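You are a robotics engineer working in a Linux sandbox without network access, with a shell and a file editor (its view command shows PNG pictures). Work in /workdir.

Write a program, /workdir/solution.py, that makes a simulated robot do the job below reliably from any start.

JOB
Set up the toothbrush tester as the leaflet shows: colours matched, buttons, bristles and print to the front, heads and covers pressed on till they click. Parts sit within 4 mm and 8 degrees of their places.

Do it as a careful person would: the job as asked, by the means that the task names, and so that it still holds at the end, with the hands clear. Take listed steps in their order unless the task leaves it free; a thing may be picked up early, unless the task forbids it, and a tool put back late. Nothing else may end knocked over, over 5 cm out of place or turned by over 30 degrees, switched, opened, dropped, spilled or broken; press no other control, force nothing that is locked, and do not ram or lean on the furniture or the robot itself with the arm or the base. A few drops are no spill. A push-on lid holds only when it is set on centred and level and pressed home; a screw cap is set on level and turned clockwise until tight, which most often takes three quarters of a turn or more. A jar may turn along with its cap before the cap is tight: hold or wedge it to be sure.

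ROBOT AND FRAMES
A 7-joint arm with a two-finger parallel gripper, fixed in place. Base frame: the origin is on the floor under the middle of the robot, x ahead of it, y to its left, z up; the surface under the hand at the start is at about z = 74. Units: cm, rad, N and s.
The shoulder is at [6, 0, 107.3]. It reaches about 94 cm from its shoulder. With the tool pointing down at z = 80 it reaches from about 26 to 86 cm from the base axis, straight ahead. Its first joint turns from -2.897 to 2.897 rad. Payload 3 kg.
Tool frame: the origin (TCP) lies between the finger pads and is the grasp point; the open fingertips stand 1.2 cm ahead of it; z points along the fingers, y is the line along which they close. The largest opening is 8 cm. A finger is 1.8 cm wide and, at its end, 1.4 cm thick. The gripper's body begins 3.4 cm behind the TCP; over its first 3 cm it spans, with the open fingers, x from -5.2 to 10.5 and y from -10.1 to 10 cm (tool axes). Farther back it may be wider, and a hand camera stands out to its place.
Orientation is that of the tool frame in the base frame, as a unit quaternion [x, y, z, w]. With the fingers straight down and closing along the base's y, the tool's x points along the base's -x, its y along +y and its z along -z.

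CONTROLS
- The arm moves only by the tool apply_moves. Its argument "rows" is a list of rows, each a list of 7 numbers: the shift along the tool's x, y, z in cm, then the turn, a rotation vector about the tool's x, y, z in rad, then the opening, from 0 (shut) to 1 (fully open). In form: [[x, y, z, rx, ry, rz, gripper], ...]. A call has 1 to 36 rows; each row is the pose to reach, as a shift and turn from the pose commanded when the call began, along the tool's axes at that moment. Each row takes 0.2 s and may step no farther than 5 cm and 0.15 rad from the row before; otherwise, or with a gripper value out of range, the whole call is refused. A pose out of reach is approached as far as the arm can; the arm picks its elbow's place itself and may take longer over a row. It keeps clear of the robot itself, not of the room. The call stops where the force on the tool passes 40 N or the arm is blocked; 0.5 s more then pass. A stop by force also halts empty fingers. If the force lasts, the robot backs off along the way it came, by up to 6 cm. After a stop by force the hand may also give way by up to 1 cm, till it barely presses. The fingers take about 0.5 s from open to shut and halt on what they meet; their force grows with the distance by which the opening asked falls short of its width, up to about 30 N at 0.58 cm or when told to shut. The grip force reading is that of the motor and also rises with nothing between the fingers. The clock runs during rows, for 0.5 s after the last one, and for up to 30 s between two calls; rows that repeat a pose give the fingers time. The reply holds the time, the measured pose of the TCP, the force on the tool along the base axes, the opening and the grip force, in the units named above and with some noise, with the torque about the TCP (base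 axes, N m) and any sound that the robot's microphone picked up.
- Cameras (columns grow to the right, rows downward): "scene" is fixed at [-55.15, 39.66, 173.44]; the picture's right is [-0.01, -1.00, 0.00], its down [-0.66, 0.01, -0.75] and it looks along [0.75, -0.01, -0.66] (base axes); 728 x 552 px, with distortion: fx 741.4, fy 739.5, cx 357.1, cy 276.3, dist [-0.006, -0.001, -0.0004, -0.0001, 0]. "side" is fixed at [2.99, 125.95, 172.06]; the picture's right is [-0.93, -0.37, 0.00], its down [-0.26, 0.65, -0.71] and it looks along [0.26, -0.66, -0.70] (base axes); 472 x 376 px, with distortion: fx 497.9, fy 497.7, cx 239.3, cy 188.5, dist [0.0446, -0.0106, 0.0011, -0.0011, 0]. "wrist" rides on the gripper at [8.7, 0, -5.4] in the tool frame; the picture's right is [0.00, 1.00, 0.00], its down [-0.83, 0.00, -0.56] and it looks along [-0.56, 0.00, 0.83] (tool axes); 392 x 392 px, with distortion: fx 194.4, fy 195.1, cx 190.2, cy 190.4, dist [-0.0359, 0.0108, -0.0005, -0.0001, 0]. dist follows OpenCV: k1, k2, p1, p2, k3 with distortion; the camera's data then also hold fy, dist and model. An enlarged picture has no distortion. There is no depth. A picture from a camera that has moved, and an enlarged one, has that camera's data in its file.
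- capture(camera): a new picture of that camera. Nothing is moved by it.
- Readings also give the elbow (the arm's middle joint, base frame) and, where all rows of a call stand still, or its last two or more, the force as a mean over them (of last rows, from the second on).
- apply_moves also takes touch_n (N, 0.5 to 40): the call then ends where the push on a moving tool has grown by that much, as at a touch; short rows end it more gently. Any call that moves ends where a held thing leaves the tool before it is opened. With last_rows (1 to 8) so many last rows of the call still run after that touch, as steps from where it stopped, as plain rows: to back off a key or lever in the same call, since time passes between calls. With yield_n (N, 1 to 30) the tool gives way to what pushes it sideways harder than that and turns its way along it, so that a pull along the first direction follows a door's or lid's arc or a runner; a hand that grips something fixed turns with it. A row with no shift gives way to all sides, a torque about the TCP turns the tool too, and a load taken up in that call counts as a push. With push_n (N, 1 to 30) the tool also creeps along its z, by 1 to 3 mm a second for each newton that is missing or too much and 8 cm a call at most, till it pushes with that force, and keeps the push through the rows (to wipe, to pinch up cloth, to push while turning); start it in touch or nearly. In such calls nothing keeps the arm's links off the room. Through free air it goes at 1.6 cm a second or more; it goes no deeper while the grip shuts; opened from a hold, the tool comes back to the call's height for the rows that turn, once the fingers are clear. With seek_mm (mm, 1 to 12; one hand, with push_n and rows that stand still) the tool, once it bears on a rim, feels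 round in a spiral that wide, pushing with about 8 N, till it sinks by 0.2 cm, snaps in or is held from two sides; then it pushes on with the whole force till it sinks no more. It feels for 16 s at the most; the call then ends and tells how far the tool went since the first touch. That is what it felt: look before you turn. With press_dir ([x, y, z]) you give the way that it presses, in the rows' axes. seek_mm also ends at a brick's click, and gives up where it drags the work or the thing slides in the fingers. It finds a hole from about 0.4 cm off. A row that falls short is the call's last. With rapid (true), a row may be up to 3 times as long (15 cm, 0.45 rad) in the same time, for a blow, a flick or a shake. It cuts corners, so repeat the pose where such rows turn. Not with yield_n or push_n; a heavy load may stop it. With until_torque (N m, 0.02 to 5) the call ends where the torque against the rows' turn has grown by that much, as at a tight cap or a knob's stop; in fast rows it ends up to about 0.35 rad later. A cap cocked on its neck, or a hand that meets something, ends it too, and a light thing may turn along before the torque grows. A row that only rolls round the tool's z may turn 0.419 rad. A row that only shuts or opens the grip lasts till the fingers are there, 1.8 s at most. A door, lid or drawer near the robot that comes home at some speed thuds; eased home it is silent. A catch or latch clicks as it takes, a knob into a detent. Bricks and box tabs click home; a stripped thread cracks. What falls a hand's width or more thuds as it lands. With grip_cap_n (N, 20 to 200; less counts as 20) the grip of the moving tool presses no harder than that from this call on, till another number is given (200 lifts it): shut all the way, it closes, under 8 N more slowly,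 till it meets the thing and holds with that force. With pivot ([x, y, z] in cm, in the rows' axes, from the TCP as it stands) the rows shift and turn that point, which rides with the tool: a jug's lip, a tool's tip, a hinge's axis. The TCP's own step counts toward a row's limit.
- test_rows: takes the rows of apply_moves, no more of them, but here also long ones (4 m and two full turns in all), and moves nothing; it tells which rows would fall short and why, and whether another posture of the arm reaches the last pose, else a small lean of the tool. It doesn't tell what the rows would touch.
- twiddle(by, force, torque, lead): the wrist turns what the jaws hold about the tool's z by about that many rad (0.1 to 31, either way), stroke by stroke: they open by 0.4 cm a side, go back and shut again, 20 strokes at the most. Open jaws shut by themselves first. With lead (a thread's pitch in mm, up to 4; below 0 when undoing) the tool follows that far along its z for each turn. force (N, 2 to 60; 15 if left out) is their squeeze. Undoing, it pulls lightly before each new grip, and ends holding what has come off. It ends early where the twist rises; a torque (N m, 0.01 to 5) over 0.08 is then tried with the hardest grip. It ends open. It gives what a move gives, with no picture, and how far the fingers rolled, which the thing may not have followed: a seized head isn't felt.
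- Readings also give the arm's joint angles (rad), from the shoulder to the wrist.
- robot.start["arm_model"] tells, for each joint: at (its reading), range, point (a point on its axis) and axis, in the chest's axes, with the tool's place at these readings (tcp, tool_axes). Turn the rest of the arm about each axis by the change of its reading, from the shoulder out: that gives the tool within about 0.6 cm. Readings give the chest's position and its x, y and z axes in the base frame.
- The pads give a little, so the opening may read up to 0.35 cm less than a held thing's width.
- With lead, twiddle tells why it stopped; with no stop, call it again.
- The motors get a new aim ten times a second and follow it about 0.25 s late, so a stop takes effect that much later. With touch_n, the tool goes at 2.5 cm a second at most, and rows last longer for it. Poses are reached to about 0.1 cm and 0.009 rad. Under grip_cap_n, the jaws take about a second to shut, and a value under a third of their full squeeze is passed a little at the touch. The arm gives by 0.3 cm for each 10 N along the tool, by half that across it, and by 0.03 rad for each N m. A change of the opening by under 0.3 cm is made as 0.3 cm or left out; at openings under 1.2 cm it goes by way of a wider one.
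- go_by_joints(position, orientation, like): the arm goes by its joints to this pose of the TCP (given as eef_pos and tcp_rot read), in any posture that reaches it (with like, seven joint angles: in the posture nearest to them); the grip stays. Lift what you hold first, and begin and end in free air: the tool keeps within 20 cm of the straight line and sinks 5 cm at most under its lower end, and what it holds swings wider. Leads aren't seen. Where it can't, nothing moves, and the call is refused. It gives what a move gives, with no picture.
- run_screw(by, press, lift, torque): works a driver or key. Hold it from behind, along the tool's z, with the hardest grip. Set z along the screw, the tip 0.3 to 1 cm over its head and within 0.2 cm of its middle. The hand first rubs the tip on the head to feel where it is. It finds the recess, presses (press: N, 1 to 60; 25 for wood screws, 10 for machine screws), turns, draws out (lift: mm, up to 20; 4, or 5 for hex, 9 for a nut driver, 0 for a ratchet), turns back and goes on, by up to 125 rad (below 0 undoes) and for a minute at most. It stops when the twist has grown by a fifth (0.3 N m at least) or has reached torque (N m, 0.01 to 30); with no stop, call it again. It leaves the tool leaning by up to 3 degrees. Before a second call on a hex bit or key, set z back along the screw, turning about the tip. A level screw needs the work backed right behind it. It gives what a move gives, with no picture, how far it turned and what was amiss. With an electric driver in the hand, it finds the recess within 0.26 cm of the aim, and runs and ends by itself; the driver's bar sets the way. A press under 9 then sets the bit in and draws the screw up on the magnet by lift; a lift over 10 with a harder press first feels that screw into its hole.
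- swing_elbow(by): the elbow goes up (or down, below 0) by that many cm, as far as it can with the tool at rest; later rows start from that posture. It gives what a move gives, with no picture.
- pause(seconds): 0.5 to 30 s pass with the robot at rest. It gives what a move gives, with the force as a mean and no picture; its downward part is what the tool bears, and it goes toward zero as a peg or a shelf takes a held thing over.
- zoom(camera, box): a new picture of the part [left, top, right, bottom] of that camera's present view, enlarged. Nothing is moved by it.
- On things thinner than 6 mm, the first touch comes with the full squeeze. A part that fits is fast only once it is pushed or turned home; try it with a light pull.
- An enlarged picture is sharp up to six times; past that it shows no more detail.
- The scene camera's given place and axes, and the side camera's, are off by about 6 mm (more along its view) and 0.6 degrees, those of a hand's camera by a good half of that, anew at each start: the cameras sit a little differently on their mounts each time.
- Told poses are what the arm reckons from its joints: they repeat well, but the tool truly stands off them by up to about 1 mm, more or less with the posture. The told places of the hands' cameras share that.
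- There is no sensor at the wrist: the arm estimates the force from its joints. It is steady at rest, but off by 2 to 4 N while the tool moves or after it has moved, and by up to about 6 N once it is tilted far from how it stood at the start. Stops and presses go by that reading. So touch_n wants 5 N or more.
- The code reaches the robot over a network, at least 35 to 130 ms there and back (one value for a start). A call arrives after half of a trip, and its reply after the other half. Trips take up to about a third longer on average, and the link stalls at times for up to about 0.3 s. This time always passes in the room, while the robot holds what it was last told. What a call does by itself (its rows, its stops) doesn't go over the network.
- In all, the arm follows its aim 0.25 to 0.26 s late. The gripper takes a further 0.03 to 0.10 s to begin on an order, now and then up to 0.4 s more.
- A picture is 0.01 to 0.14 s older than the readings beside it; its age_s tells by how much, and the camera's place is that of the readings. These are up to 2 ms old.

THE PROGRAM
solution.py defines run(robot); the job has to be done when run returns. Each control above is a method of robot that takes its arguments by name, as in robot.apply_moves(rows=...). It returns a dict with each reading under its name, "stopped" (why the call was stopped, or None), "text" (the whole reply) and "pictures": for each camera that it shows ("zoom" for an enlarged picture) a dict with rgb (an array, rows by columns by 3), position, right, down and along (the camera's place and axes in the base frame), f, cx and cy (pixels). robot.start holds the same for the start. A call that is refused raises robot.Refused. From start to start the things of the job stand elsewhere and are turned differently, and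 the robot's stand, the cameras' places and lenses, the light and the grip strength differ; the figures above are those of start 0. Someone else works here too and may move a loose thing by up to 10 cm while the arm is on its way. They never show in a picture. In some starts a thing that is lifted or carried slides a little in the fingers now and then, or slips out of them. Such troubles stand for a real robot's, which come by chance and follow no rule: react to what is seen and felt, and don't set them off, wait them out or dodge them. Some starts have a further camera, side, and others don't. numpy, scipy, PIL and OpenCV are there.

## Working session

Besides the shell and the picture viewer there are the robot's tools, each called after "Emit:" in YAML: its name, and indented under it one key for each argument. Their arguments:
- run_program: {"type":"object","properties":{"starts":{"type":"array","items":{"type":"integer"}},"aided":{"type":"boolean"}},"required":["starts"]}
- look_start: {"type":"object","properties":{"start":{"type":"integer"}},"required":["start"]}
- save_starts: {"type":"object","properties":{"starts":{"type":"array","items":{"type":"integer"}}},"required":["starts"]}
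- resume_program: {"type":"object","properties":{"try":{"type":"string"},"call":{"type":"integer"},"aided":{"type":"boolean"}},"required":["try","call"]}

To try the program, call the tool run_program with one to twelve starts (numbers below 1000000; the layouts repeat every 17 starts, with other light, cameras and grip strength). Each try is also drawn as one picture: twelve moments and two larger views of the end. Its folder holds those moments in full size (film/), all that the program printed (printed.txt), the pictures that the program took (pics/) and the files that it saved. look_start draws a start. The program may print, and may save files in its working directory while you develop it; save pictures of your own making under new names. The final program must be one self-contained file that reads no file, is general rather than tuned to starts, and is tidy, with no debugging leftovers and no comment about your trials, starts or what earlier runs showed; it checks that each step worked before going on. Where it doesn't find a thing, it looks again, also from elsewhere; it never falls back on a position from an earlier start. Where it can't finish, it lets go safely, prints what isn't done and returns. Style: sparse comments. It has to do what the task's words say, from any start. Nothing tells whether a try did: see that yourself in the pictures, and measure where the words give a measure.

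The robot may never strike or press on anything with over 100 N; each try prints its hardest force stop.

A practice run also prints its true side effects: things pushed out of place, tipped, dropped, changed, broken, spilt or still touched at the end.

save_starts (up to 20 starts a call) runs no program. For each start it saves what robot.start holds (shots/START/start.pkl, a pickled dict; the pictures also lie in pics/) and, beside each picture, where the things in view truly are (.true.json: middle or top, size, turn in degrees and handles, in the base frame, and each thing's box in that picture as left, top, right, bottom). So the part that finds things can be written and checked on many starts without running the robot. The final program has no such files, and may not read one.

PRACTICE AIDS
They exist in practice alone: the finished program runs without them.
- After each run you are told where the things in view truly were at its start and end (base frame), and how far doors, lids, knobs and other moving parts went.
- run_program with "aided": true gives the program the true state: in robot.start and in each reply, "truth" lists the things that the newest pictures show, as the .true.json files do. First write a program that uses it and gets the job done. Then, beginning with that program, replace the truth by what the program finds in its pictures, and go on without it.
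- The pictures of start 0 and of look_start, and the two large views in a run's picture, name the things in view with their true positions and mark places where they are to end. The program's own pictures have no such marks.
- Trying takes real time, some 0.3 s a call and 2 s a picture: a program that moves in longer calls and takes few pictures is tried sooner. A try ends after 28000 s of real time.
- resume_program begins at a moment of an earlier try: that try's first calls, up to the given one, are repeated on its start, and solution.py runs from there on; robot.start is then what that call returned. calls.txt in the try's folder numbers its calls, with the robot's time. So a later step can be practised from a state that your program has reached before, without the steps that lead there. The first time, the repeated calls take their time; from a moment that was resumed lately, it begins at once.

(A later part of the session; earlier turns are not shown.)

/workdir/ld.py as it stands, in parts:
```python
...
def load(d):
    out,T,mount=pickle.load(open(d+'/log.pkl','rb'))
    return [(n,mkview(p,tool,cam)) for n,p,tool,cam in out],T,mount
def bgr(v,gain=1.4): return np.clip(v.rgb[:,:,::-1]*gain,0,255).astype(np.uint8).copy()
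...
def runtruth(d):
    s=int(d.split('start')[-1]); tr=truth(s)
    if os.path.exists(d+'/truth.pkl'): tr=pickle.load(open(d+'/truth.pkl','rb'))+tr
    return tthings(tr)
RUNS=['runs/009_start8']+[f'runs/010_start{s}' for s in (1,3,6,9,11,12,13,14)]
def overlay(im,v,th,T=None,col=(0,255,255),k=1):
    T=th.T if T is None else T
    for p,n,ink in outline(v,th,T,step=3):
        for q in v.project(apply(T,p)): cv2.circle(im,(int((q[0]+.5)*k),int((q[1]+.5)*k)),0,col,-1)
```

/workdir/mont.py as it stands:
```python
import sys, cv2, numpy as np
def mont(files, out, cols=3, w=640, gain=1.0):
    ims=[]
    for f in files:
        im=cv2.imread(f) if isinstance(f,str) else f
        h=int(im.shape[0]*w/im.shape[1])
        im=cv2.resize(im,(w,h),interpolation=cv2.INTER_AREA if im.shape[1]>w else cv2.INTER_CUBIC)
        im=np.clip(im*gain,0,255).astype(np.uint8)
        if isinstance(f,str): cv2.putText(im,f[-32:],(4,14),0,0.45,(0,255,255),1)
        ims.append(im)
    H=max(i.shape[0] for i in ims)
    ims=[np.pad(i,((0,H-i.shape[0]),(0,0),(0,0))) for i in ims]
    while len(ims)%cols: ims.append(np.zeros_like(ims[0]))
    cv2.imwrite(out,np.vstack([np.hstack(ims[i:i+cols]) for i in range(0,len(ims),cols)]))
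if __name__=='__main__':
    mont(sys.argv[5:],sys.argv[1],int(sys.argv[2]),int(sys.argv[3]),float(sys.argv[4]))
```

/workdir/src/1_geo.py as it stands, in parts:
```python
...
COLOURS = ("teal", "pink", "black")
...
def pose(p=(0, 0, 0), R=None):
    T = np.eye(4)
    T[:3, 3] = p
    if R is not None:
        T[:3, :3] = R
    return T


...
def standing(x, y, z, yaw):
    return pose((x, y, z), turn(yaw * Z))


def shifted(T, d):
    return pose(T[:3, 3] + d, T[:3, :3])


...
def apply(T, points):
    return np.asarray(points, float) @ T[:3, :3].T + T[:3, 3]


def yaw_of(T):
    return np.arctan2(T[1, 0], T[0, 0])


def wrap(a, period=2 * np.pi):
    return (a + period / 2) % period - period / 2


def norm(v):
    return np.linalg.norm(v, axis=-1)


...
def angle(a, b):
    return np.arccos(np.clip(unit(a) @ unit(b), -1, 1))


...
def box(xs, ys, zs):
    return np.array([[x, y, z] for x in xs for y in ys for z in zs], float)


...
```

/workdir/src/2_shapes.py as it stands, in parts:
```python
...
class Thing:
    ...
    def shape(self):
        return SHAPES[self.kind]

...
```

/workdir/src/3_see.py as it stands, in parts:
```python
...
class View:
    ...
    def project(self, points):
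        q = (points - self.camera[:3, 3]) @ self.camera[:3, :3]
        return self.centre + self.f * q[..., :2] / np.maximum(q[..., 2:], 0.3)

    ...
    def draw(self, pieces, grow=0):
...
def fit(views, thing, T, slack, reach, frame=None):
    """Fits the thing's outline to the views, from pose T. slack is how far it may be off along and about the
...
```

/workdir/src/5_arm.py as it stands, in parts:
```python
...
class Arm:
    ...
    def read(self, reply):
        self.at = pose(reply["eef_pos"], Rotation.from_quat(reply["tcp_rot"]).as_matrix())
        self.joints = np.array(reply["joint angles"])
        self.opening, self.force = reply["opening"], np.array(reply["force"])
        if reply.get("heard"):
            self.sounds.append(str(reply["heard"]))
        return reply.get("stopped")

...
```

```bash
cd /workdir; cat > t.py <<'E'
from ld import *
ims=[]
for d in [RUNS[i] for i in (1,6,7)]:
    L,T,m=load(d); th=runtruth(d)
    v=[v for n,v in L if n=='leaf'][0]; im=bgr(v,1.2)
    for t in th:
        if t.kind=='leaflet': overlay(im,v,t,col=(0,0,255)); print(t.T[:3,3])
    ims.append(im)
L=pickle.load(open('runs/004_start0/log.pkl','rb'))
for i in (12,16,17,18,20,21): ims.append(L[i][1]['rgb'][:,:,::-1]*1.3)
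mont(ims,'v/a.png',3,392)
E
python t.py
```

```text
[54.095 65.565 74.   ]
[49.002 58.719 74.   ]
[70.269 57.317 74.   ]
```

View /workdir/v/a.png

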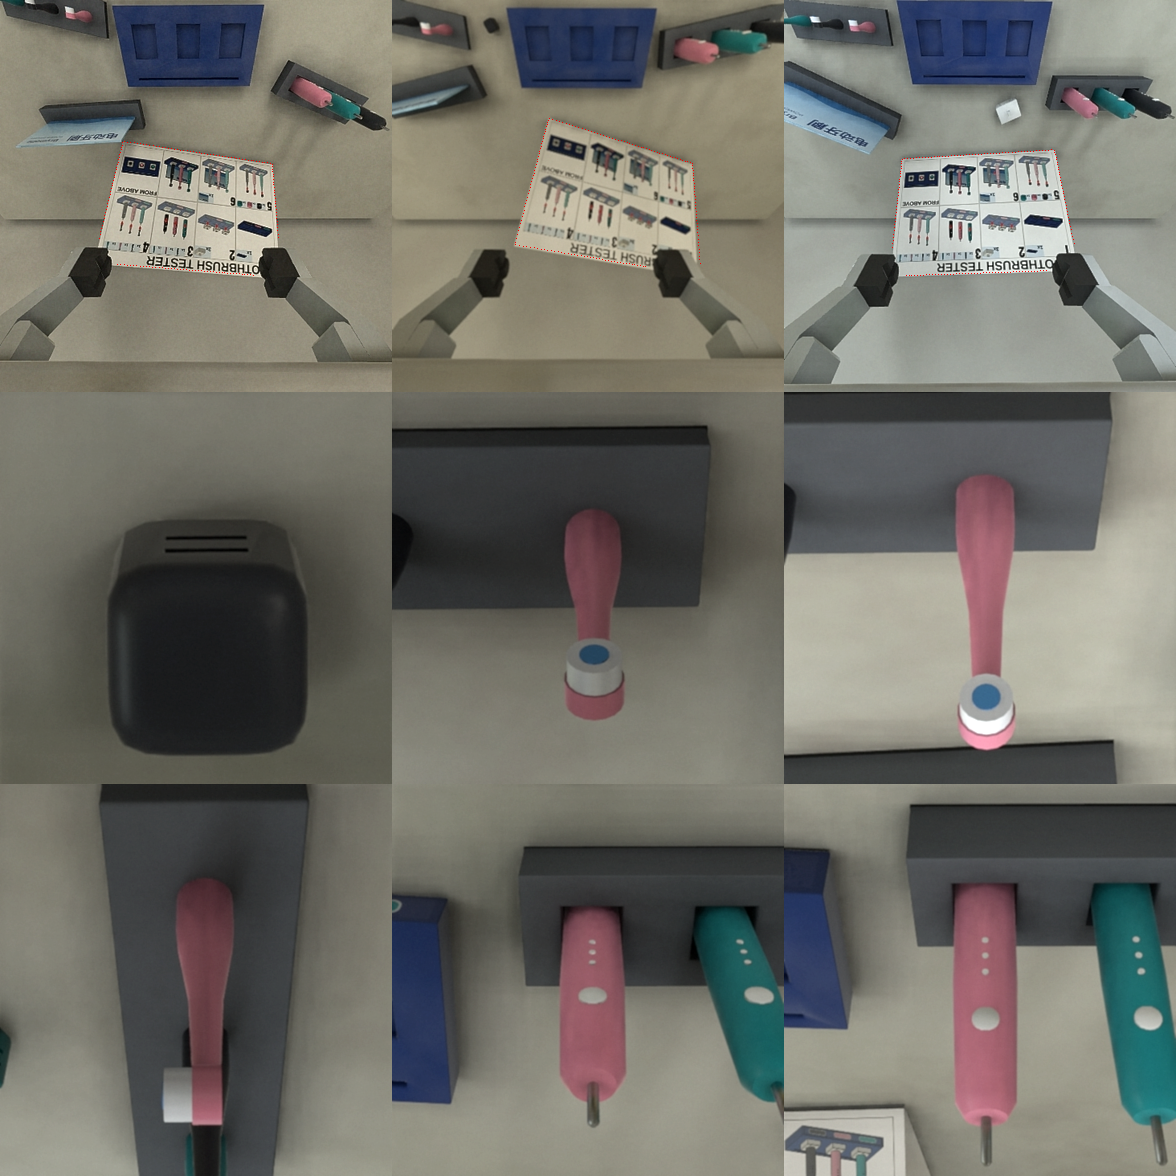

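```bash
cd /workdir; cat > t.py <<'E'
from ld import *
ims=[]
L=pickle.load(open('runs/004_start0/log.pkl','rb'))
for i in (12,13,14,15):
    n,p,e,q,tr=L[i]; im=np.clip(p['rgb'][:,:,::-1]*1.6,0,255).astype(np.uint8).copy()
    cam=np.array(p['position']); 
    cs=[t for t in tr if 'cover' in t['name']]
    for t in cs:
        d=cam-np.array(t['centre']); 
        if angle(-d,np.array(p['along']))<0.15: print(i,n,t['name'],'cam azimuth in cover frame',np.degrees(wrap(np.arctan2(d[1],d[0])-np.radians(t['yaw']))))
    ims.append(im)
mont(ims,'v/a.png',4,280)
E
python t.py; ls runs/008_start0/pics runs/007_start0/pics pics v | head -80
```

```text
12 bcover black head cover cam azimuth in cover frame -90.7497285772118
13 bcover black head cover cam azimuth in cover frame -90.4158365853974
14 tcover teal head cover cam azimuth in cover frame 90.05077576617856
15 tcover teal head cover cam azimuth in cover frame 179.56323989339077
pics:

runs/007_start0/pics:
125_scene.json
125_scene.png
132_zoom.json
132_zoom.png
134_zoom.json
134_zoom.png
138_zoom.json
138_zoom.png
139_scene.json
139_scene.png
161_scene.json
161_scene.png
162_zoom.json
162_zoom.png
166_zoom.json
166_zoom.png
167_scene.json
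167_scene.png
169_zoom.json
169_zoom.png
170_zoom.json
170_zoom.png
172_zoom.json
172_zoom.png
173_zoom.json
173_zoom.png
176_zoom.json
176_zoom.png
177_zoom.json
177_zoom.png

runs/008_start0/pics:
126_scene.json
126_scene.png
133_zoom.json
133_zoom.png
134_scene.json
134_scene.png
137_zoom.json
137_zoom.png
138_scene.json
138_scene.png
142_zoom.json
142_zoom.png
143_scene.json
143_scene.png
164_scene.json
164_scene.png
165_zoom.json
165_zoom.png
169_zoom.json
169_zoom.png
170_scene.json
170_scene.png
171_scene.json
171_scene.png

v:
a.png
b.png
c.png
```

View /workdir/v/a.png

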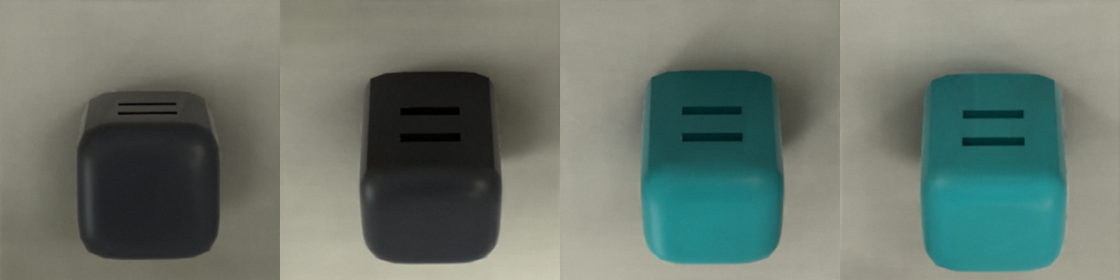

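```bash
cd /workdir; cat > src/4_find.py <<'E'

# ---------------------------------------------------------------- finding things

# Bounds of brightness, log(red / green) and log(blue / green), all relative to the table.
TONES = {
    "teal": ((0.15, 1.4), (-9, -0.55), (-0.1, 0.32)),
    "pink": ((0.35, 2.0), (0.22, 9), (0.05, 0.4)),
    "blue": ((0.15, 1.0), (-9, 0.0), (0.36, 9)),
    "sky": ((0.6, 2.0), (-0.7, -0.09), (0.08, 0.45)),
    "white": ((1.22, 9), (-0.11, 0.09), (-0.07, 0.16)),
    "black": ((-9, 0.43), (-0.3, 0.2), (-0.03, 0.3)),
    "grey": ((0.15, 0.7), (-0.22, 0.12), (0.04, 0.28)),
}


def ink_map(view, ink):
    """How well each pixel agrees with an ink, from 0 to 1."""
    colour = view.smooth / np.median(view.smooth[~view.blind], 0)
    log = np.log(colour + 0.03)
    tones = colour.mean(2), log[..., 0] - log[..., 1], log[..., 2] - log[..., 1]
    return np.prod([np.clip(np.minimum(tone - low, high - tone) / soft + 0.5, 0, 1)
                    for tone, (low, high), soft in zip(tones, TONES[ink], (0.16, 0.1, 0.08))], 0)


def probes(thing, rest):
    """Points that show the thing's ink from any side, and points just around it, for a thing at that pose."""
    solids = [v for v, ink in thing.shape.solids if ink is None]
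    body = np.vstack(solids)
    low, high = body.min(0), body.max(0)
    low[2] = max(low[2], thing.sunk)
    half = (high - low) / 2
    steps = [np.linspace(-1, 1, n) * h * 0.75 if n > 1 else [0] for h, n in zip(half, np.clip(half, 1, 5).round().astype(int))]
    inner = box(*steps) + (low + high) / 2
    if thing.kind == "leaflet":
        inner = box(np.linspace(-19, 19, 8), (0,), np.linspace(1, 25.5, 6)) @ (X, Y, Z + 0.53 * Y)
        outer = np.vstack([box((-23, 23), (0,), (1, 8, 16, 24)), box((-16, -5, 5, 16), (0,), (-2, 28))]) @ (X, Y, Z + 0.53 * Y)
        return apply(rest, inner), apply(rest, outer)
    inner, body = apply(rest, inner), apply(rest, body)
    t = np.linspace(0, 2 * np.pi, 12, endpoint=False)
    ways = np.c_[np.cos(t), np.sin(t), 0 * t]
    middle = inner.mean(0)
    gap = 0.9 + 0.35 * min(np.ptp(body[:, 2]), 3)
    outer = middle + ways * (((body - middle) @ ways.T).max(0) + gap)[:, None]
    return inner, outer


def search(views, thing, rests, centre, radius, others=()):
    """Tries the thing, resting in each of the given ways, all round a centre; gives the best pose and its score."""
    step = 1.0 if np.ptp(thing.shape.vertices[:, 0]) > 10 else 0.45
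    span = np.arange(-radius, radius, step)
    spots = box(centre[0] + span, centre[1] + span, (0,))
    maps = []
    for view in views:
        alike = [other for other in others if other.kind == "leaflet" or other.ink == thing.ink
                 or {other.ink, thing.ink} == {"black", "grey"} and other.kind != "head holder" or
                 (other.kind, thing.kind, thing.ink) == ("head holder", "cover", "black")]
        seen = ~view.blind & ~view.draw([apply(o.T, v) for o in alike for v, _ in o.shape.solids], grow=2)
        maps.append(np.dstack([ink_map(view, thing.ink) * seen, seen]).astype(np.float32))

    def inked(spots, points, maps):
        total = 0
        for view, image in zip(views, maps):
            pixels = view.project(spots[:, None] + points).astype(np.float32)
            total += np.vstack([cv2.remap(image, part, None, cv2.INTER_LINEAR).mean(1)
                                for part in np.array_split(pixels, len(pixels) // 30000 + 1)])
        return total[:, 0] / (total[:, 1] + 0.15)

    level = probes(thing, rests[0])[0].mean(0) * Z
    size = np.ones((5, 5)) if step < 1 else np.ones((15, 15))
    spots = spots[inked(spots, level[None], [cv2.dilate(image, size) for image in maps]) > 0.45]
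    best = None, 0.0
    for rest in rests if len(spots) else ():
        inner, outer = probes(thing, rest)
        places = spots - inner.mean(0) * (1, 1, 0)
        score = inked(places, inner, maps) - inked(places, outer, maps)
        if score.max() > best[1]:
            best = shifted(rest, places[score.argmax()]), score.max()
    return best
E
cat > t.py <<'E'
from ld import *
import time
ORDER=[('leaflet','white',0,0,range(-40,41,8)),('card','sky',.4,2.2,range(-90,90,8))]+[('handle',c,.6,2.8,[0]) for c in COLOURS]+[('handle holder','grey',0,0,range(-90,90,10)),('poster holder','grey',0,0,range(-90,90,10))]+[('head',c,1.2,0,[0]) for c in COLOURS]+[('head holder','grey',0,0,range(-90,90,10))]+[('cradle','white',0,0,[0,30,60])]*4+[('cover',c,0,0,[0]) for c in COLOURS]
for d in RUNS:
    L,T,m=load(d); th=runtruth(d); V=[v for n,v in L if n in('first','survey','leaf')]
    found=[Thing('plinth','blue',T)]; t0=time.time(); o=[]
    for kind,ink,z,sunk,yaws in ORDER:
        t=Thing(kind,ink,None,sunk); rests=[standing(0,0,74+z,yaw_of(T)+np.radians(a)) for a in yaws]
        t.T,s=search(V,t,rests,T[:3,3],65,found)
        if t.T is None: o.append(f'{ink[0]}{kind[:6]}:none'); continue
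        c=[x for x in th if x.kind==kind and x.ink==ink]; e=min([norm(x.T[:2,3]-t.T[:2,3]) for x in c]+[99])
        found.append(t); s2=search(V,t,rests,T[:3,3],65,found)[1] if kind in('head','cover','handle') else 0
        o.append(f'{ink[0]}{kind[:6]}:{s:.2f}'+(f'({s2:.1f})' if s2>.25 else '')+f'/{e:.1f}')
    print(d[-7:],f'{time.time()-t0:.0f}s',*o)
E
python t.py
```

```text
_start8 5s wleafle:0.61/99.0 scard:0.82/0.7 thandle:0.85(0.4)/0.3 phandle:0.81(0.6)/0.5 bhandle:0.75(0.5)/0.6 ghandle:0.62/99.0 gposter:0.61/1.7 thead:0.60(0.4)/0.3 phead:0.94(0.7)/0.2 bhead:0.67(0.4)/0.5 ghead h:0.95/0.2 wcradle:0.63/0.3 wcradle:0.61/10.5 wcradle:0.51/15.9 wcradle:0.51/1.2 tcover:0.96/0.9 pcover:0.95(0.4)/0.5 bcover:0.96(0.5)/0.3
_start1 5s wleafle:0.61/1.5 scard:0.80/0.6 thandle:0.64(0.7)/1.0 phandle:0.77(0.9)/1.3 bhandle:0.63(0.6)/1.3 ghandle:0.67/52.6 gposter:0.63/2.0 thead:0.68(0.4)/0.3 phead:0.92(0.9)/0.3 bhead:0.70(0.6)/60.8 ghead h:0.64/50.1 wcradle:0.78/0.2 wcradle:0.72/79.8 wcradle:0.71/69.7 wcradle:0.67/63.8 tcover:0.95(0.8)/0.8 pcover:0.95(0.9)/0.7 bcover:0.96(0.8)/0.7
_start3 4s wleafle:0.56/2.6 scard:0.84/0.8 thandle:0.83(0.3)/0.1 phandle:0.80(0.5)/0.5 bhandle:0.74(0.7)/1.6 ghandle:0.57/64.1 gposter:0.58/1.2 thead:0.47(0.5)/13.9 phead:0.88(0.6)/0.4 bhead:0.80(0.8)/67.3 ghead h:0.64/58.8 wcradle:0.70/12.5 wcradle:0.63/30.2 wcradle:0.68/20.7 wcradle:0.60/0.4 tcover:0.95(0.7)/0.9 pcover:0.95(0.9)/1.0 bcover:0.96(0.9)/0.6
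_start6 5s wleafle:0.56/1.0 scard:0.85/0.8 thandle:0.77(0.4)/0.8 phandle:0.77(0.9)/1.1 bhandle:0.67(0.6)/0.4 ghandle:0.61/1.5 gposter:0.60/2.4 thead:0.75(0.6)/0.4 phead:0.88(0.9)/51.7 bhead:0.70(0.5)/0.7 ghead h:0.91/1.1 wcradle:0.79/0.2 wcradle:0.69/0.2 wcradle:0.67/0.3 wcradle:0.29/76.5 tcover:0.97(0.5)/0.8 pcover:0.95(1.0)/0.9 bcover:0.96(0.8)/0.7
_start9 5s wleafle:0.55/2.7 scard:0.75/0.9 thandle:0.84(0.6)/0.8 phandle:0.85(0.8)/0.9 bhandle:0.76(0.7)/0.7 ghandle:0.65/52.8 gposter:0.65/2.2 thead:0.64(0.6)/59.8 phead:0.84(0.6)/0.3 bhead:0.80(0.5)/61.2 ghead h:0.64/52.2 wcradle:0.76/0.2 wcradle:0.67/15.5 wcradle:0.66/41.3 wcradle:0.65/0.4 tcover:0.96(0.8)/0.7 pcover:0.97(0.9)/0.8 bcover:0.96(0.8)/0.8
start11 6s wleafle:0.57/11.3 scard:0.80/1.7 thandle:0.79(0.6)/0.7 phandle:0.74(0.5)/0.8 bhandle:0.73(0.5)/0.9 ghandle:0.71/0.8 gposter:0.63/13.6 thead:0.84(0.6)/63.1 phead:0.84(0.7)/0.4 bhead:0.52(0.5)/14.1 ghead h:0.56/12.8 wcradle:0.69/0.2 wcradle:0.67/0.4 wcradle:0.61/74.1 wcradle:0.58/37.1 tcover:0.95(0.9)/0.6 pcover:0.95(0.9)/0.7 bcover:0.94(0.9)/11.9
start12 4s wleafle:0.56/1.5 scard:0.80/1.0 thandle:0.86(0.4)/0.1 phandle:0.83(0.8)/1.1 bhandle:0.80(0.6)/0.8 ghandle:0.57/53.5 gposter:0.72/0.6 thead:0.45(0.7)/11.5 phead:0.85(0.8)/0.3 bhead:0.62(0.6)/59.2 ghead h:0.57/52.3 wcradle:0.75/0.5 wcradle:0.69/0.2 wcradle:0.59/0.4 wcradle:0.47/47.9 tcover:0.87(0.6)/0.9 pcover:0.96(0.8)/0.8 bcover:0.97(0.8)/0.6
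start13 5s wleafle:0.55/1.8 scard:0.76/0.5 thandle:0.80(0.7)/0.8 phandle:0.76(0.9)/1.3 bhandle:0.73(0.6)/0.8 ghandle:0.63/50.5 gposter:0.68/54.1 thead:0.66(0.4)/0.2 phead:0.92(0.8)/0.3 bhead:0.48(0.4)/13.3 ghead h:0.64/14.3 wcradle:0.65/0.2 wcradle:0.53/17.4 wcradle:0.52/0.4 wcradle:0.48/24.6 tcover:0.96(0.8)/0.7 pcover:0.93(0.9)/1.0 bcover:0.87(0.7)/0.9
start14 5s wleafle:0.53/2.3 scard:0.82/0.3 thandle:0.84(0.8)/0.8 phandle:0.83(0.9)/1.4 bhandle:0.67(0.5)/1.0 ghandle:0.60/51.5 gposter:0.65/1.0 thead:0.81(0.7)/56.2 phead:0.87(0.8)/0.3 bhead:0.66(0.5)/56.2 ghead h:0.64/49.7 wcradle:0.62/10.7 wcradle:0.61/0.1 wcradle:0.57/14.7 wcradle:0.57/20.8 tcover:0.95(0.7)/0.9 pcover:0.95(0.8)/0.6 bcover:0.96(0.8)/0.5
```

```bash
cd /workdir; cat > t2.py <<'E'
from ld import *
ims=[]
for d,i in ((RUNS[2],2),(RUNS[5],1),(RUNS[7],3)):
    L,T,m=load(d); V=[v for n,v in L if n in('first','survey','leaf')]; v=V[i]
    col={'teal':(200,200,0),'pink':(200,100,255),'blue':(255,0,0),'sky':(255,200,150),'white':(255,255,255),'black':(0,0,255),'grey':(0,160,0)}
    im=np.zeros(v.rgb.shape)
    for k in ('grey','teal','pink','blue','sky','white','black'):
        m=ink_map(v,k)[...,None]; im=im*(1-m)+m*col[k]
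    im[v.blind]=60
    ims+=[bgr(v,1.2),im]
mont(ims[::2]+ims[1::2],'v/a.png',3,392)
E
python t2.py
```

```text
(no output)
```

View /workdir/v/a.png

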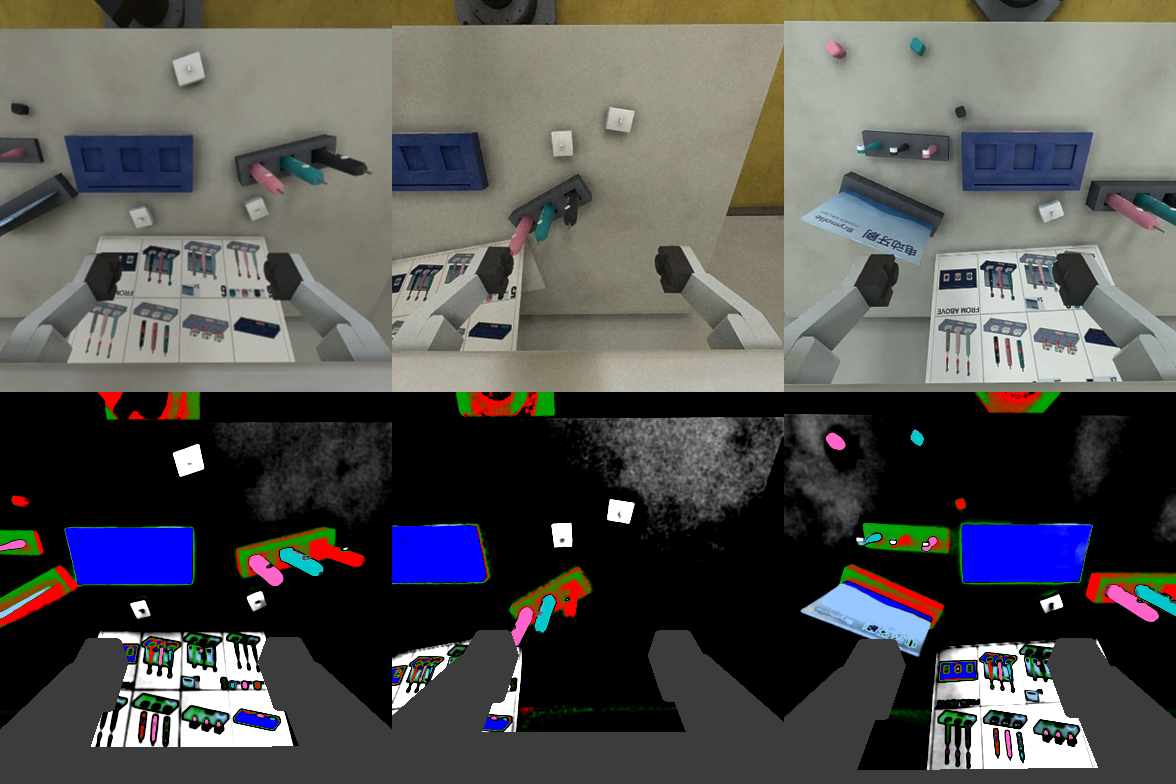

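```bash
cd /workdir; python - <<'E'
s=open('src/4_find.py').read()
s=s.replace('''    log = np.log(colour + 0.03)
    tones = colour.mean(2), log''','''    log, bright = np.log(colour + 0.03), colour.mean(2)
    if local:
        around = cv2.medianBlur(np.clip(bright[::4, ::4] * 100, 0, 255).astype(np.uint8), 31)
        bright = bright / np.clip(cv2.resize(around, view.size) / 100, 0.95, 1.25)
    tones = bright, log''').replace("def ink_map(view, ink):","def ink_map(view, ink, local=False):")
a=s.index("    maps = []\n"); b=s.index("    level = probes")
s=s[:a]+'''    alike = [apply(other.T, v) for other in others for v, _ in other.shape.solids
             if other.kind == "leaflet" or other.ink == thing.ink
             or {other.ink, thing.ink} == {"black", "grey"} and other.kind != thing.kind + " holder"]
    maps = []
    for view in views:
        ink = np.where(view.draw(alike, grow=3), 0.15, ink_map(view, thing.ink, thing.kind == "cradle"))
        maps.append(np.dstack([ink * ~view.blind, ~view.blind]).astype(np.float32))

    def inked(spots, points, maps, doubt):
        total = 0
        for view, image in zip(views, maps):
            pixels = view.project(spots[:, None] + points).astype(np.float32)
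            total += np.vstack([cv2.remap(image, part, None, cv2.INTER_LINEAR).mean(1)
                                for part in np.array_split(pixels, len(pixels) // 30000 + 1)])
        unseen = (len(views) - total[:, 1]) * 0.2
        return (total[:, 0] + doubt * unseen) / (total[:, 1] + unseen)

'''+s[b:]
s=s.replace("for image in maps]) > 0.45]","for image in maps], 0) > 0.3]").replace("inked(places, inner, maps) - inked(places, outer, maps)","inked(places, inner, maps, 0) - inked(places, outer, maps, 0)")
s=s.replace(", doubt):","):").replace("(total[:, 0] + doubt * unseen)","total[:, 0]").replace("maps, 0)","maps)").replace("maps], 0)","maps])")
open('src/4_find.py','w').write(s)
E
python t.py
```

```text
_start8 5s wleafle:0.52/99.0 scard:0.74/0.7 thandle:0.83(0.3)/0.3 phandle:0.80(0.6)/0.5 bhandle:0.69(0.5)/0.6 ghandle:0.60/99.0 gposter:0.59/2.4 thead:0.54(0.4)/0.3 phead:0.93(0.5)/0.2 bhead:0.37(0.3)/9.9 ghead h:0.63/48.8 wcradle:0.52/0.3 wcradle:0.45/0.3 wcradle:0.41/0.5 wcradle:0.26/29.6 tcover:0.91/0.9 pcover:0.83/0.5 bcover:0.53(0.4)/38.4
_start1 5s wleafle:0.54/1.5 scard:0.74/0.6 thandle:0.62(0.4)/1.0 phandle:0.77(0.5)/1.3 bhandle:0.59(0.5)/1.3 ghandle:0.64/52.6 gposter:0.61/2.0 thead:0.63(0.4)/0.3 phead:0.91(0.4)/0.3 bhead:0.44(0.4)/11.7 ghead h:0.56/50.1 wcradle:0.71/0.2 wcradle:0.61/0.7 wcradle:0.36/0.8 wcradle:0.16/51.2 tcover:0.83/0.8 pcover:0.83/0.7 bcover:0.38(0.4)/23.1
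_start3 4s wleafle:0.50/2.6 scard:0.81/0.8 thandle:0.76(0.3)/0.1 phandle:0.78(0.5)/0.6 bhandle:0.62(0.5)/1.6 ghandle:0.52/64.1 gposter:0.58/1.2 thead:0.41(0.4)/13.9 phead:0.86(0.5)/0.4 bhead:0.47(0.4)/35.1 ghead h:0.59/58.8 wcradle:0.52/0.7 wcradle:0.51/0.7 wcradle:0.49/0.4 wcradle:0.24/11.9 tcover:0.68(0.6)/14.2 pcover:0.83(0.6)/1.0 bcover:0.91(0.6)/0.6
_start6 6s wleafle:0.49/1.0 scard:0.79/0.8 thandle:0.73(0.4)/0.8 phandle:0.77(0.5)/1.1 bhandle:0.60(0.4)/0.4 ghandle:0.55/60.8 gposter:0.60/2.4 thead:0.67(0.5)/0.4 phead:0.83(0.4)/0.5 bhead:0.43(0.4)/21.3 ghead h:0.63/58.1 wcradle:0.73/0.2 wcradle:0.59/0.6 wcradle:0.51/0.2 wcradle:0.16/10.5 tcover:0.96/0.8 pcover:0.83(0.5)/0.9 bcover:0.66(0.6)/50.4
_start9 5s wleafle:0.47/2.7 scard:0.68/1.0 thandle:0.81(0.4)/0.8 phandle:0.84(0.5)/0.9 bhandle:0.67(0.4)/0.7 ghandle:0.63/52.8 gposter:0.63/2.2 thead:0.56(0.5)/0.3 phead:0.83(0.5)/0.3 bhead:0.47(0.4)/28.2 ghead h:0.57/51.4 wcradle:0.65/0.2 wcradle:0.53/1.1 wcradle:0.49/0.4 wcradle:0.21/15.4 tcover:0.91/0.7 pcover:0.96/0.8 bcover:0.65(0.4)/0.9
start11 6s wleafle:0.48/11.3 scard:0.76/1.7 thandle:0.79(0.3)/0.7 phandle:0.73(0.4)/0.8 bhandle:0.69(0.4)/0.6 ghandle:0.62/57.2 gposter:0.67/55.5 thead:0.53(0.4)/0.4 phead:0.82(0.6)/0.4 bhead:0.45(0.4)/16.7 ghead h:0.48/13.7 wcradle:0.68/0.2 wcradle:0.66/0.4 wcradle:0.51/43.6 wcradle:0.35/0.7 tcover:0.83(0.4)/0.6 pcover:0.83/0.7 bcover:0.94(0.6)/0.2
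start12 4s wleafle:0.49/1.5 scard:0.74/1.0 thandle:0.83(0.3)/0.1 phandle:0.82(0.4)/1.1 bhandle:0.70(0.5)/0.8 ghandle:0.53/51.4 gposter:0.51/58.4 thead:0.47(0.3)/11.0 phead:0.83(0.5)/0.3 bhead:0.50(0.3)/14.4 ghead h:0.40/15.4 wcradle:0.69/0.5 wcradle:0.50/0.8 wcradle:0.48/0.2 wcradle:0.13/36.3 tcover:0.56(0.3)/11.6 pcover:0.91/0.8 bcover:0.75(0.6)/12.2
start13 5s wleafle:0.50/1.8 scard:0.71/0.5 thandle:0.79(0.4)/0.8 phandle:0.76(0.5)/1.3 bhandle:0.68(0.4)/0.8 ghandle:0.61/50.5 gposter:0.64/1.0 thead:0.61(0.4)/0.2 phead:0.91(0.4)/0.3 bhead:0.50(0.5)/47.2 ghead h:0.60/49.0 wcradle:0.54/0.8 wcradle:0.45/0.7 wcradle:0.40/0.7 wcradle:0.19/18.3 tcover:0.91/0.7 pcover:0.71(0.6)/1.0 bcover:0.91(0.5)/0.5
start14 4s wleafle:0.45/2.2 scard:0.78/0.3 thandle:0.81(0.3)/0.8 phandle:0.82(0.5)/1.4 bhandle:0.62(0.4)/1.1 ghandle:0.57/51.5 gposter:0.62/1.0 thead:0.59(0.4)/0.2 phead:0.86(0.4)/0.3 bhead:0.49(0.4)/20.1 ghead h:0.62/49.7 wcradle:0.55/0.8 wcradle:0.51/0.6 wcradle:0.41/0.5 wcradle:0.16/10.3 tcover:0.83/0.9 pcover:0.83(0.3)/0.6 bcover:0.72(0.7)/34.1
```

```bash
cd /workdir; python - <<'E'
s=open('src/4_find.py').read()
s=s.replace('''(0.04, 0.28)),
''','''(0.04, 0.28)),
    "table": ((0.62, 1.35), (-0.12, 0.12), (-0.1, 0.11)),
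''')
a=s.index("    alike = ["); b=s.index("    def inked")
s=s[:a]+'''    known = [(other, apply(other.T, v)) for other in others for v, _ in other.shape.solids]
    alike = [piece for other, piece in known if other.kind == "leaflet" or other.ink == thing.ink
             or (thing.ink == "black" and other.ink == "grey" and other.kind != thing.kind + " holder")]
    maps, rings = [], []
    for view in views:
        ink = ring = np.where(view.draw(alike, grow=3), 0.15, ink_map(view, thing.ink, thing.kind == "cradle"))
        if thing.kind in ("cradle", "cover"):
            ring = np.maximum(ink, (1 - ink_map(view, "table")) * ~view.draw([piece for _, piece in known], grow=3))
        maps.append(np.dstack([ink * ~view.blind, ~view.blind]).astype(np.float32))
        rings.append(np.dstack([ring * ~view.blind, ~view.blind]).astype(np.float32))

'''+s[b:]
s=s.replace("inked(places, outer, maps)","inked(places, outer, rings)")
open('src/4_find.py','w').write(s)
E
cat > t.py <<'E'
from ld import *
import time
R=range(-90,90,10)
ORDER=[('leaflet','white',0,0,range(-40,41,8),None),('card','sky',.4,2.2,range(-90,90,8),None),('poster holder','grey',0,0,R,('card','sky',2))]+[('handle',c,.6,2.8,[0],None) for c in COLOURS]+[('handle holder','grey',0,0,R,('handle','teal',8))]+[('head','pink',1.2,0,[0],None),('head holder','grey',0,0,R,('head','pink',7))]+[('head',c,1.2,0,[0],('head holder','grey',7)) for c in ('teal','black')]+[('cradle','white',0,0,[0,30,60],None)]*4+[('cover',c,0,0,[0],None) for c in COLOURS]
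for d in RUNS:
    L,T,m=load(d); th=runtruth(d); V=[v for n,v in L if n in('first','survey','leaf')]
    found=[Thing('plinth','blue',T)]; t0=time.time(); o=[]
    for kind,ink,z,sunk,yaws,near in ORDER:
        t=Thing(kind,ink,None,sunk); rests=[standing(0,0,74+z,yaw_of(T)+np.radians(a)) for a in yaws]
        c,r=(T[:3,3],65) if near is None else ([x for x in found if (x.kind,x.ink)==near[:2]][0].T[:3,3],near[2])
        t.T,s=search(V,t,rests,c,r,found)
        if t.T is None: o.append(f'{ink[0]}{kind[:6]}:none'); continue
        cc=[x for x in th if x.kind==kind and x.ink==ink]; err=lambda: min([norm(x.T[:2,3]-t.T[:2,3]) for x in cc]+[99])
        e=err(); t.T,sh=fit(V,t,t.T,(2,2,0,0,0,.2 if kind not in('handle','head') else 0),3 if kind=='leaflet' else 1.5 if len(yaws)>4 else .8)
        found.append(t); s2=search(V,t,rests,c,r,found)[1] if kind in('head','cover','handle') else 0
        o.append(f'{ink[0]}{kind[:6]}:{s:.2f}'+(f'({s2:.1f})' if s2>.25 else '')+f'/{e:.1f}>{err():.1f}[{sh:.1f}]')
    print(d[-7:],f'{time.time()-t0:.0f}s',*o)
E
python t.py
```

```text
_start8 5s wleafle:0.52/99.0>99.0[0.9] scard:0.74/0.7>0.3[0.9] gposter:0.63/1.2>0.3[0.7] thandle:0.83(0.3)/0.3>0.1[0.9] phandle:0.80(0.6)/0.5>0.1[0.9] bhandle:0.69(0.5)/0.6>0.1[0.7] ghandle:0.68/99.0>99.0[0.8] phead:0.93(0.5)/0.2>0.1[0.9] ghead h:0.93/0.5>0.1[0.9] thead:0.50/0.3>0.1[0.7] bhead:0.71/0.5>0.1[0.8] wcradle:0.52/0.3>0.5[0.4] wcradle:0.45/0.3>0.7[0.2] wcradle:0.41/0.5>0.1[0.2] wcradle:0.10/68.8>68.7[0.0] tcover:0.91/0.9>0.2[0.8] pcover:0.83/0.5>0.1[0.6] bcover:0.91/0.3>0.1[0.8]
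_start1 6s wleafle:0.54/1.5>0.2[0.9] scard:0.73/0.6>0.2[0.9] gposter:0.61/2.2>1.4[0.6] thandle:0.62(0.4)/1.0>0.9[0.2] phandle:0.77(0.5)/1.3>1.3[0.2] bhandle:0.59(0.5)/1.3>1.0[0.3] ghandle:0.54/1.9>0.1[0.9] phead:0.91(0.4)/0.3>0.1[0.9] ghead h:0.87/0.5>0.1[1.0] thead:0.65(0.3)/0.2>0.1[0.9] bhead:0.78(0.3)/0.2>0.1[0.9] wcradle:0.71/0.2>0.0[0.9] wcradle:0.60/0.2>0.1[0.7] wcradle:0.36/0.8>0.8[0.3] wcradle:0.07/29.2>29.3[0.1] tcover:0.83/0.8>0.1[1.0] pcover:0.83/0.7>0.2[0.8] bcover:0.91/0.7>0.1[1.0]
_start3 5s wleafle:0.50/2.6>0.2[0.9] scard:0.81/0.8>0.1[0.9] gposter:0.56/2.0>0.1[0.8] thandle:0.76(0.3)/0.1>0.1[0.9] phandle:0.78(0.5)/0.6>0.1[0.9] bhandle:0.62(0.5)/1.6>1.3[0.5] ghandle:0.55/0.1>0.2[0.8] phead:0.86(0.5)/0.4>0.1[0.9] ghead h:0.89/1.2>0.1[0.9] thead:0.40/0.6>0.0[0.8] bhead:0.62(0.3)/1.0>0.8[0.4] wcradle:0.51/0.7>0.2[0.6] wcradle:0.49/0.4>0.6[0.4] wcradle:0.49/0.7>0.4[0.5] wcradle:0.05/36.3>36.3[0.1] tcover:0.83/0.9>0.1[0.9] pcover:0.83/1.0>0.1[0.7] bcover:0.91/0.6>0.0[0.8]
_start6 6s wleafle:0.49/1.0>0.3[0.9] scard:0.79/0.8>0.2[0.9] gposter:0.58/2.2>0.2[0.7] thandle:0.73(0.4)/0.8>0.1[0.8] phandle:0.77(0.5)/1.1>0.1[0.7] bhandle:0.60(0.4)/0.4>0.1[0.7] ghandle:0.57/1.5>0.1[0.8] phead:0.83(0.4)/0.5>0.1[0.9] ghead h:0.82/1.3>0.1[1.0] thead:0.70/0.6>0.2[0.8] bhead:0.69/1.1>0.1[0.8] wcradle:0.73/0.2>0.0[0.8] wcradle:0.58/0.3>0.1[0.8] wcradle:0.51/0.2>0.1[0.9] wcradle:0.03/33.4>34.3[0.1] tcover:0.96/0.2>0.1[0.7] pcover:0.83/0.9>0.1[0.6] bcover:0.91/0.5>0.1[0.7]
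_start9 5s wleafle:0.47/2.7>0.3[1.0] scard:0.70/0.9>0.1[0.9] gposter:0.63/1.0>0.3[0.7] thandle:0.81(0.4)/0.8>0.1[0.8] phandle:0.84(0.5)/0.9>0.1[0.9] bhandle:0.67(0.4)/0.7>0.1[0.7] ghandle:0.56/0.1>0.1[0.8] phead:0.83(0.5)/0.3>0.1[0.9] ghead h:0.88/1.9>0.2[0.9] thead:0.54/0.3>0.1[0.8] bhead:0.70/0.8>0.1[0.8] wcradle:0.65/0.2>0.1[0.8] wcradle:0.53/1.1>0.8[0.3] wcradle:0.49/0.4>0.1[0.7] wcradle:0.05/46.0>45.3[0.1] tcover:0.91/0.7>0.1[0.8] pcover:0.96/0.3>0.1[0.6] bcover:0.91/0.8>0.2[0.7]
start11 6s wleafle:0.48/11.3>12.1[0.3] scard:0.76/1.7>0.1[0.8] gposter:0.63/0.9>0.1[0.7] thandle:0.79(0.3)/0.7>0.1[0.5] phandle:0.73(0.4)/0.8>0.1[0.5] bhandle:0.69(0.4)/0.6>0.0[0.6] ghandle:0.73/1.1>0.2[0.9] phead:0.82(0.6)/0.4>0.0[0.9] ghead h:0.81/0.9>0.0[0.9] thead:0.55/0.4>0.1[0.9] bhead:0.65(0.3)/1.3>1.0[0.5] wcradle:0.68/0.2>0.6[0.5] wcradle:0.66/0.4>0.1[0.8] wcradle:0.35/0.7>0.9[0.2] wcradle:0.29/42.3>42.2[0.2] tcover:0.83/0.6>0.0[0.7] pcover:0.83/0.4>0.2[0.7] bcover:0.96/0.4>0.1[0.7]
start12 5s wleafle:0.49/1.5>0.2[0.9] scard:0.74/1.0>0.2[0.9] gposter:0.56/2.2>1.1[0.7] thandle:0.83(0.3)/0.1>0.1[0.8] phandle:0.82(0.4)/1.1>0.2[0.9] bhandle:0.70(0.4)/0.8>0.1[0.6] ghandle:0.56/0.9>0.1[0.8] phead:0.83(0.5)/0.3>0.1[0.8] ghead h:0.81/0.5>0.2[1.0] thead:0.33/0.7>0.0[0.9] bhead:0.67/1.0>0.1[0.8] wcradle:0.68/0.5>0.2[0.7] wcradle:0.50/0.8>0.2[0.8] wcradle:0.48/0.2>0.2[0.7] wcradle:0.13/36.3>36.7[0.2] tcover:0.83/0.8>0.1[0.9] pcover:0.91/0.8>0.1[0.6] bcover:0.96/0.3>0.1[0.8]
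start13 6s wleafle:0.50/1.8>0.1[1.0] scard:0.71/0.5>0.2[0.9] gposter:0.61/1.2>0.3[0.7] thandle:0.79(0.4)/0.8>0.1[0.8] phandle:0.76(0.5)/1.3>0.1[0.7] bhandle:0.68(0.4)/0.8>0.1[0.7] ghandle:0.59/1.1>0.2[0.8] phead:0.91(0.4)/0.3>0.1[0.9] ghead h:0.82/0.3>0.2[0.9] thead:0.57/0.1>0.1[0.9] bhead:0.73(0.3)/0.2>0.1[0.8] wcradle:0.53/0.7>0.7[0.4] wcradle:0.45/0.7>0.3[0.7] wcradle:0.40/0.7>0.1[0.6] wcradle:0.06/37.9>37.7[0.1] tcover:0.91/0.6>0.1[0.7] pcover:0.71/1.0>0.6[0.4] bcover:0.91/0.4>0.1[0.9]
start14 5s wleafle:0.45/2.2>0.3[0.9] scard:0.78/0.3>0.2[0.9] gposter:0.63/1.0>0.2[0.7] thandle:0.81(0.3)/0.8>0.2[0.8] phandle:0.82(0.5)/1.4>0.1[0.8] bhandle:0.62(0.4)/1.1>1.2[0.2] ghandle:0.53/0.2>0.1[0.9] phead:0.86(0.4)/0.3>0.1[0.8] ghead h:0.84/0.3>0.1[1.0] thead:0.63(0.4)/0.2>0.1[0.9] bhead:0.72/0.2>0.0[0.9] wcradle:0.55/0.8>0.6[0.5] wcradle:0.54/0.8>0.7[0.5] wcradle:0.41/0.9>1.0[0.1] wcradle:0.04/2.0>1.9[0.2] tcover:0.83/0.6>0.2[0.7] pcover:0.83/0.6>0.2[0.7] bcover:0.91/0.5>0.1[0.9]
```

```bash
cd /workdir; cat > t2.py <<'E'
from ld import *
ims=[]
for d in (RUNS[6],RUNS[3]):
    L,T,m=load(d); V=[v for n,v in L if n=='cal']
    ims.append(bgr(V[4],1.3))
L,T,m=load(RUNS[3]); ims.append(bgr([v for n,v in L if n=='cal'][0],1.5))
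import pickle
for r in ('005','006','007'):
    L=pickle.load(open(f'runs/{r}_start0/log.pkl','rb')); print(r,[l[0] for l in L])
st=pickle.load(open('shots/0/start.pkl','rb')); print(np.array(st['arm_model']['point']),st['arm_model']['tcp'],np.array(st['arm_model']['range']))
L=pickle.load(open('runs/005_start0/log.pkl','rb'))+pickle.load(open('runs/006_start0/log.pkl','rb'))+pickle.load(open('runs/007_start0/log.pkl','rb'))
pickle.dump(L,open('/tmp/L.pkl','wb'))
mont(ims,'v/a.png',3,392)
E
python t2.py
```

```text
005 ['grip', 'lift', 'above', 'placed', 'h', 'hg', 'hl', 'above', 'placed', 'h', 'hg', 'hl']
006 ['pads', 'headunder', 'hl', 'above', 'pressed', 'placed', 'grip', 'lift', 'coverunder', 'above', 'pressed', 'placed']
007 ['grip', 'lift', 'above', 'pressed', 'placed', 'hand', 'hand', 'hand', 'hand', 'hand', 'hand']
[[ 6.    0.    0.  ]
 [ 6.    0.    0.  ]
 [ 0.13 -3.26 30.88]
 [ 7.16  0.68 32.63]
 [37.89 17.88 15.23]
 [37.89 17.88 15.23]
 [45.56 22.17  4.53]] [45.56, 22.17, -5.47] [[-2.862  2.862]
 [-1.728  1.728]
 [-2.862  2.862]
 [ 0.105  3.037]
 [-2.862  2.862]
 [-0.576  3.124]
 [-3.648  2.077]]
```

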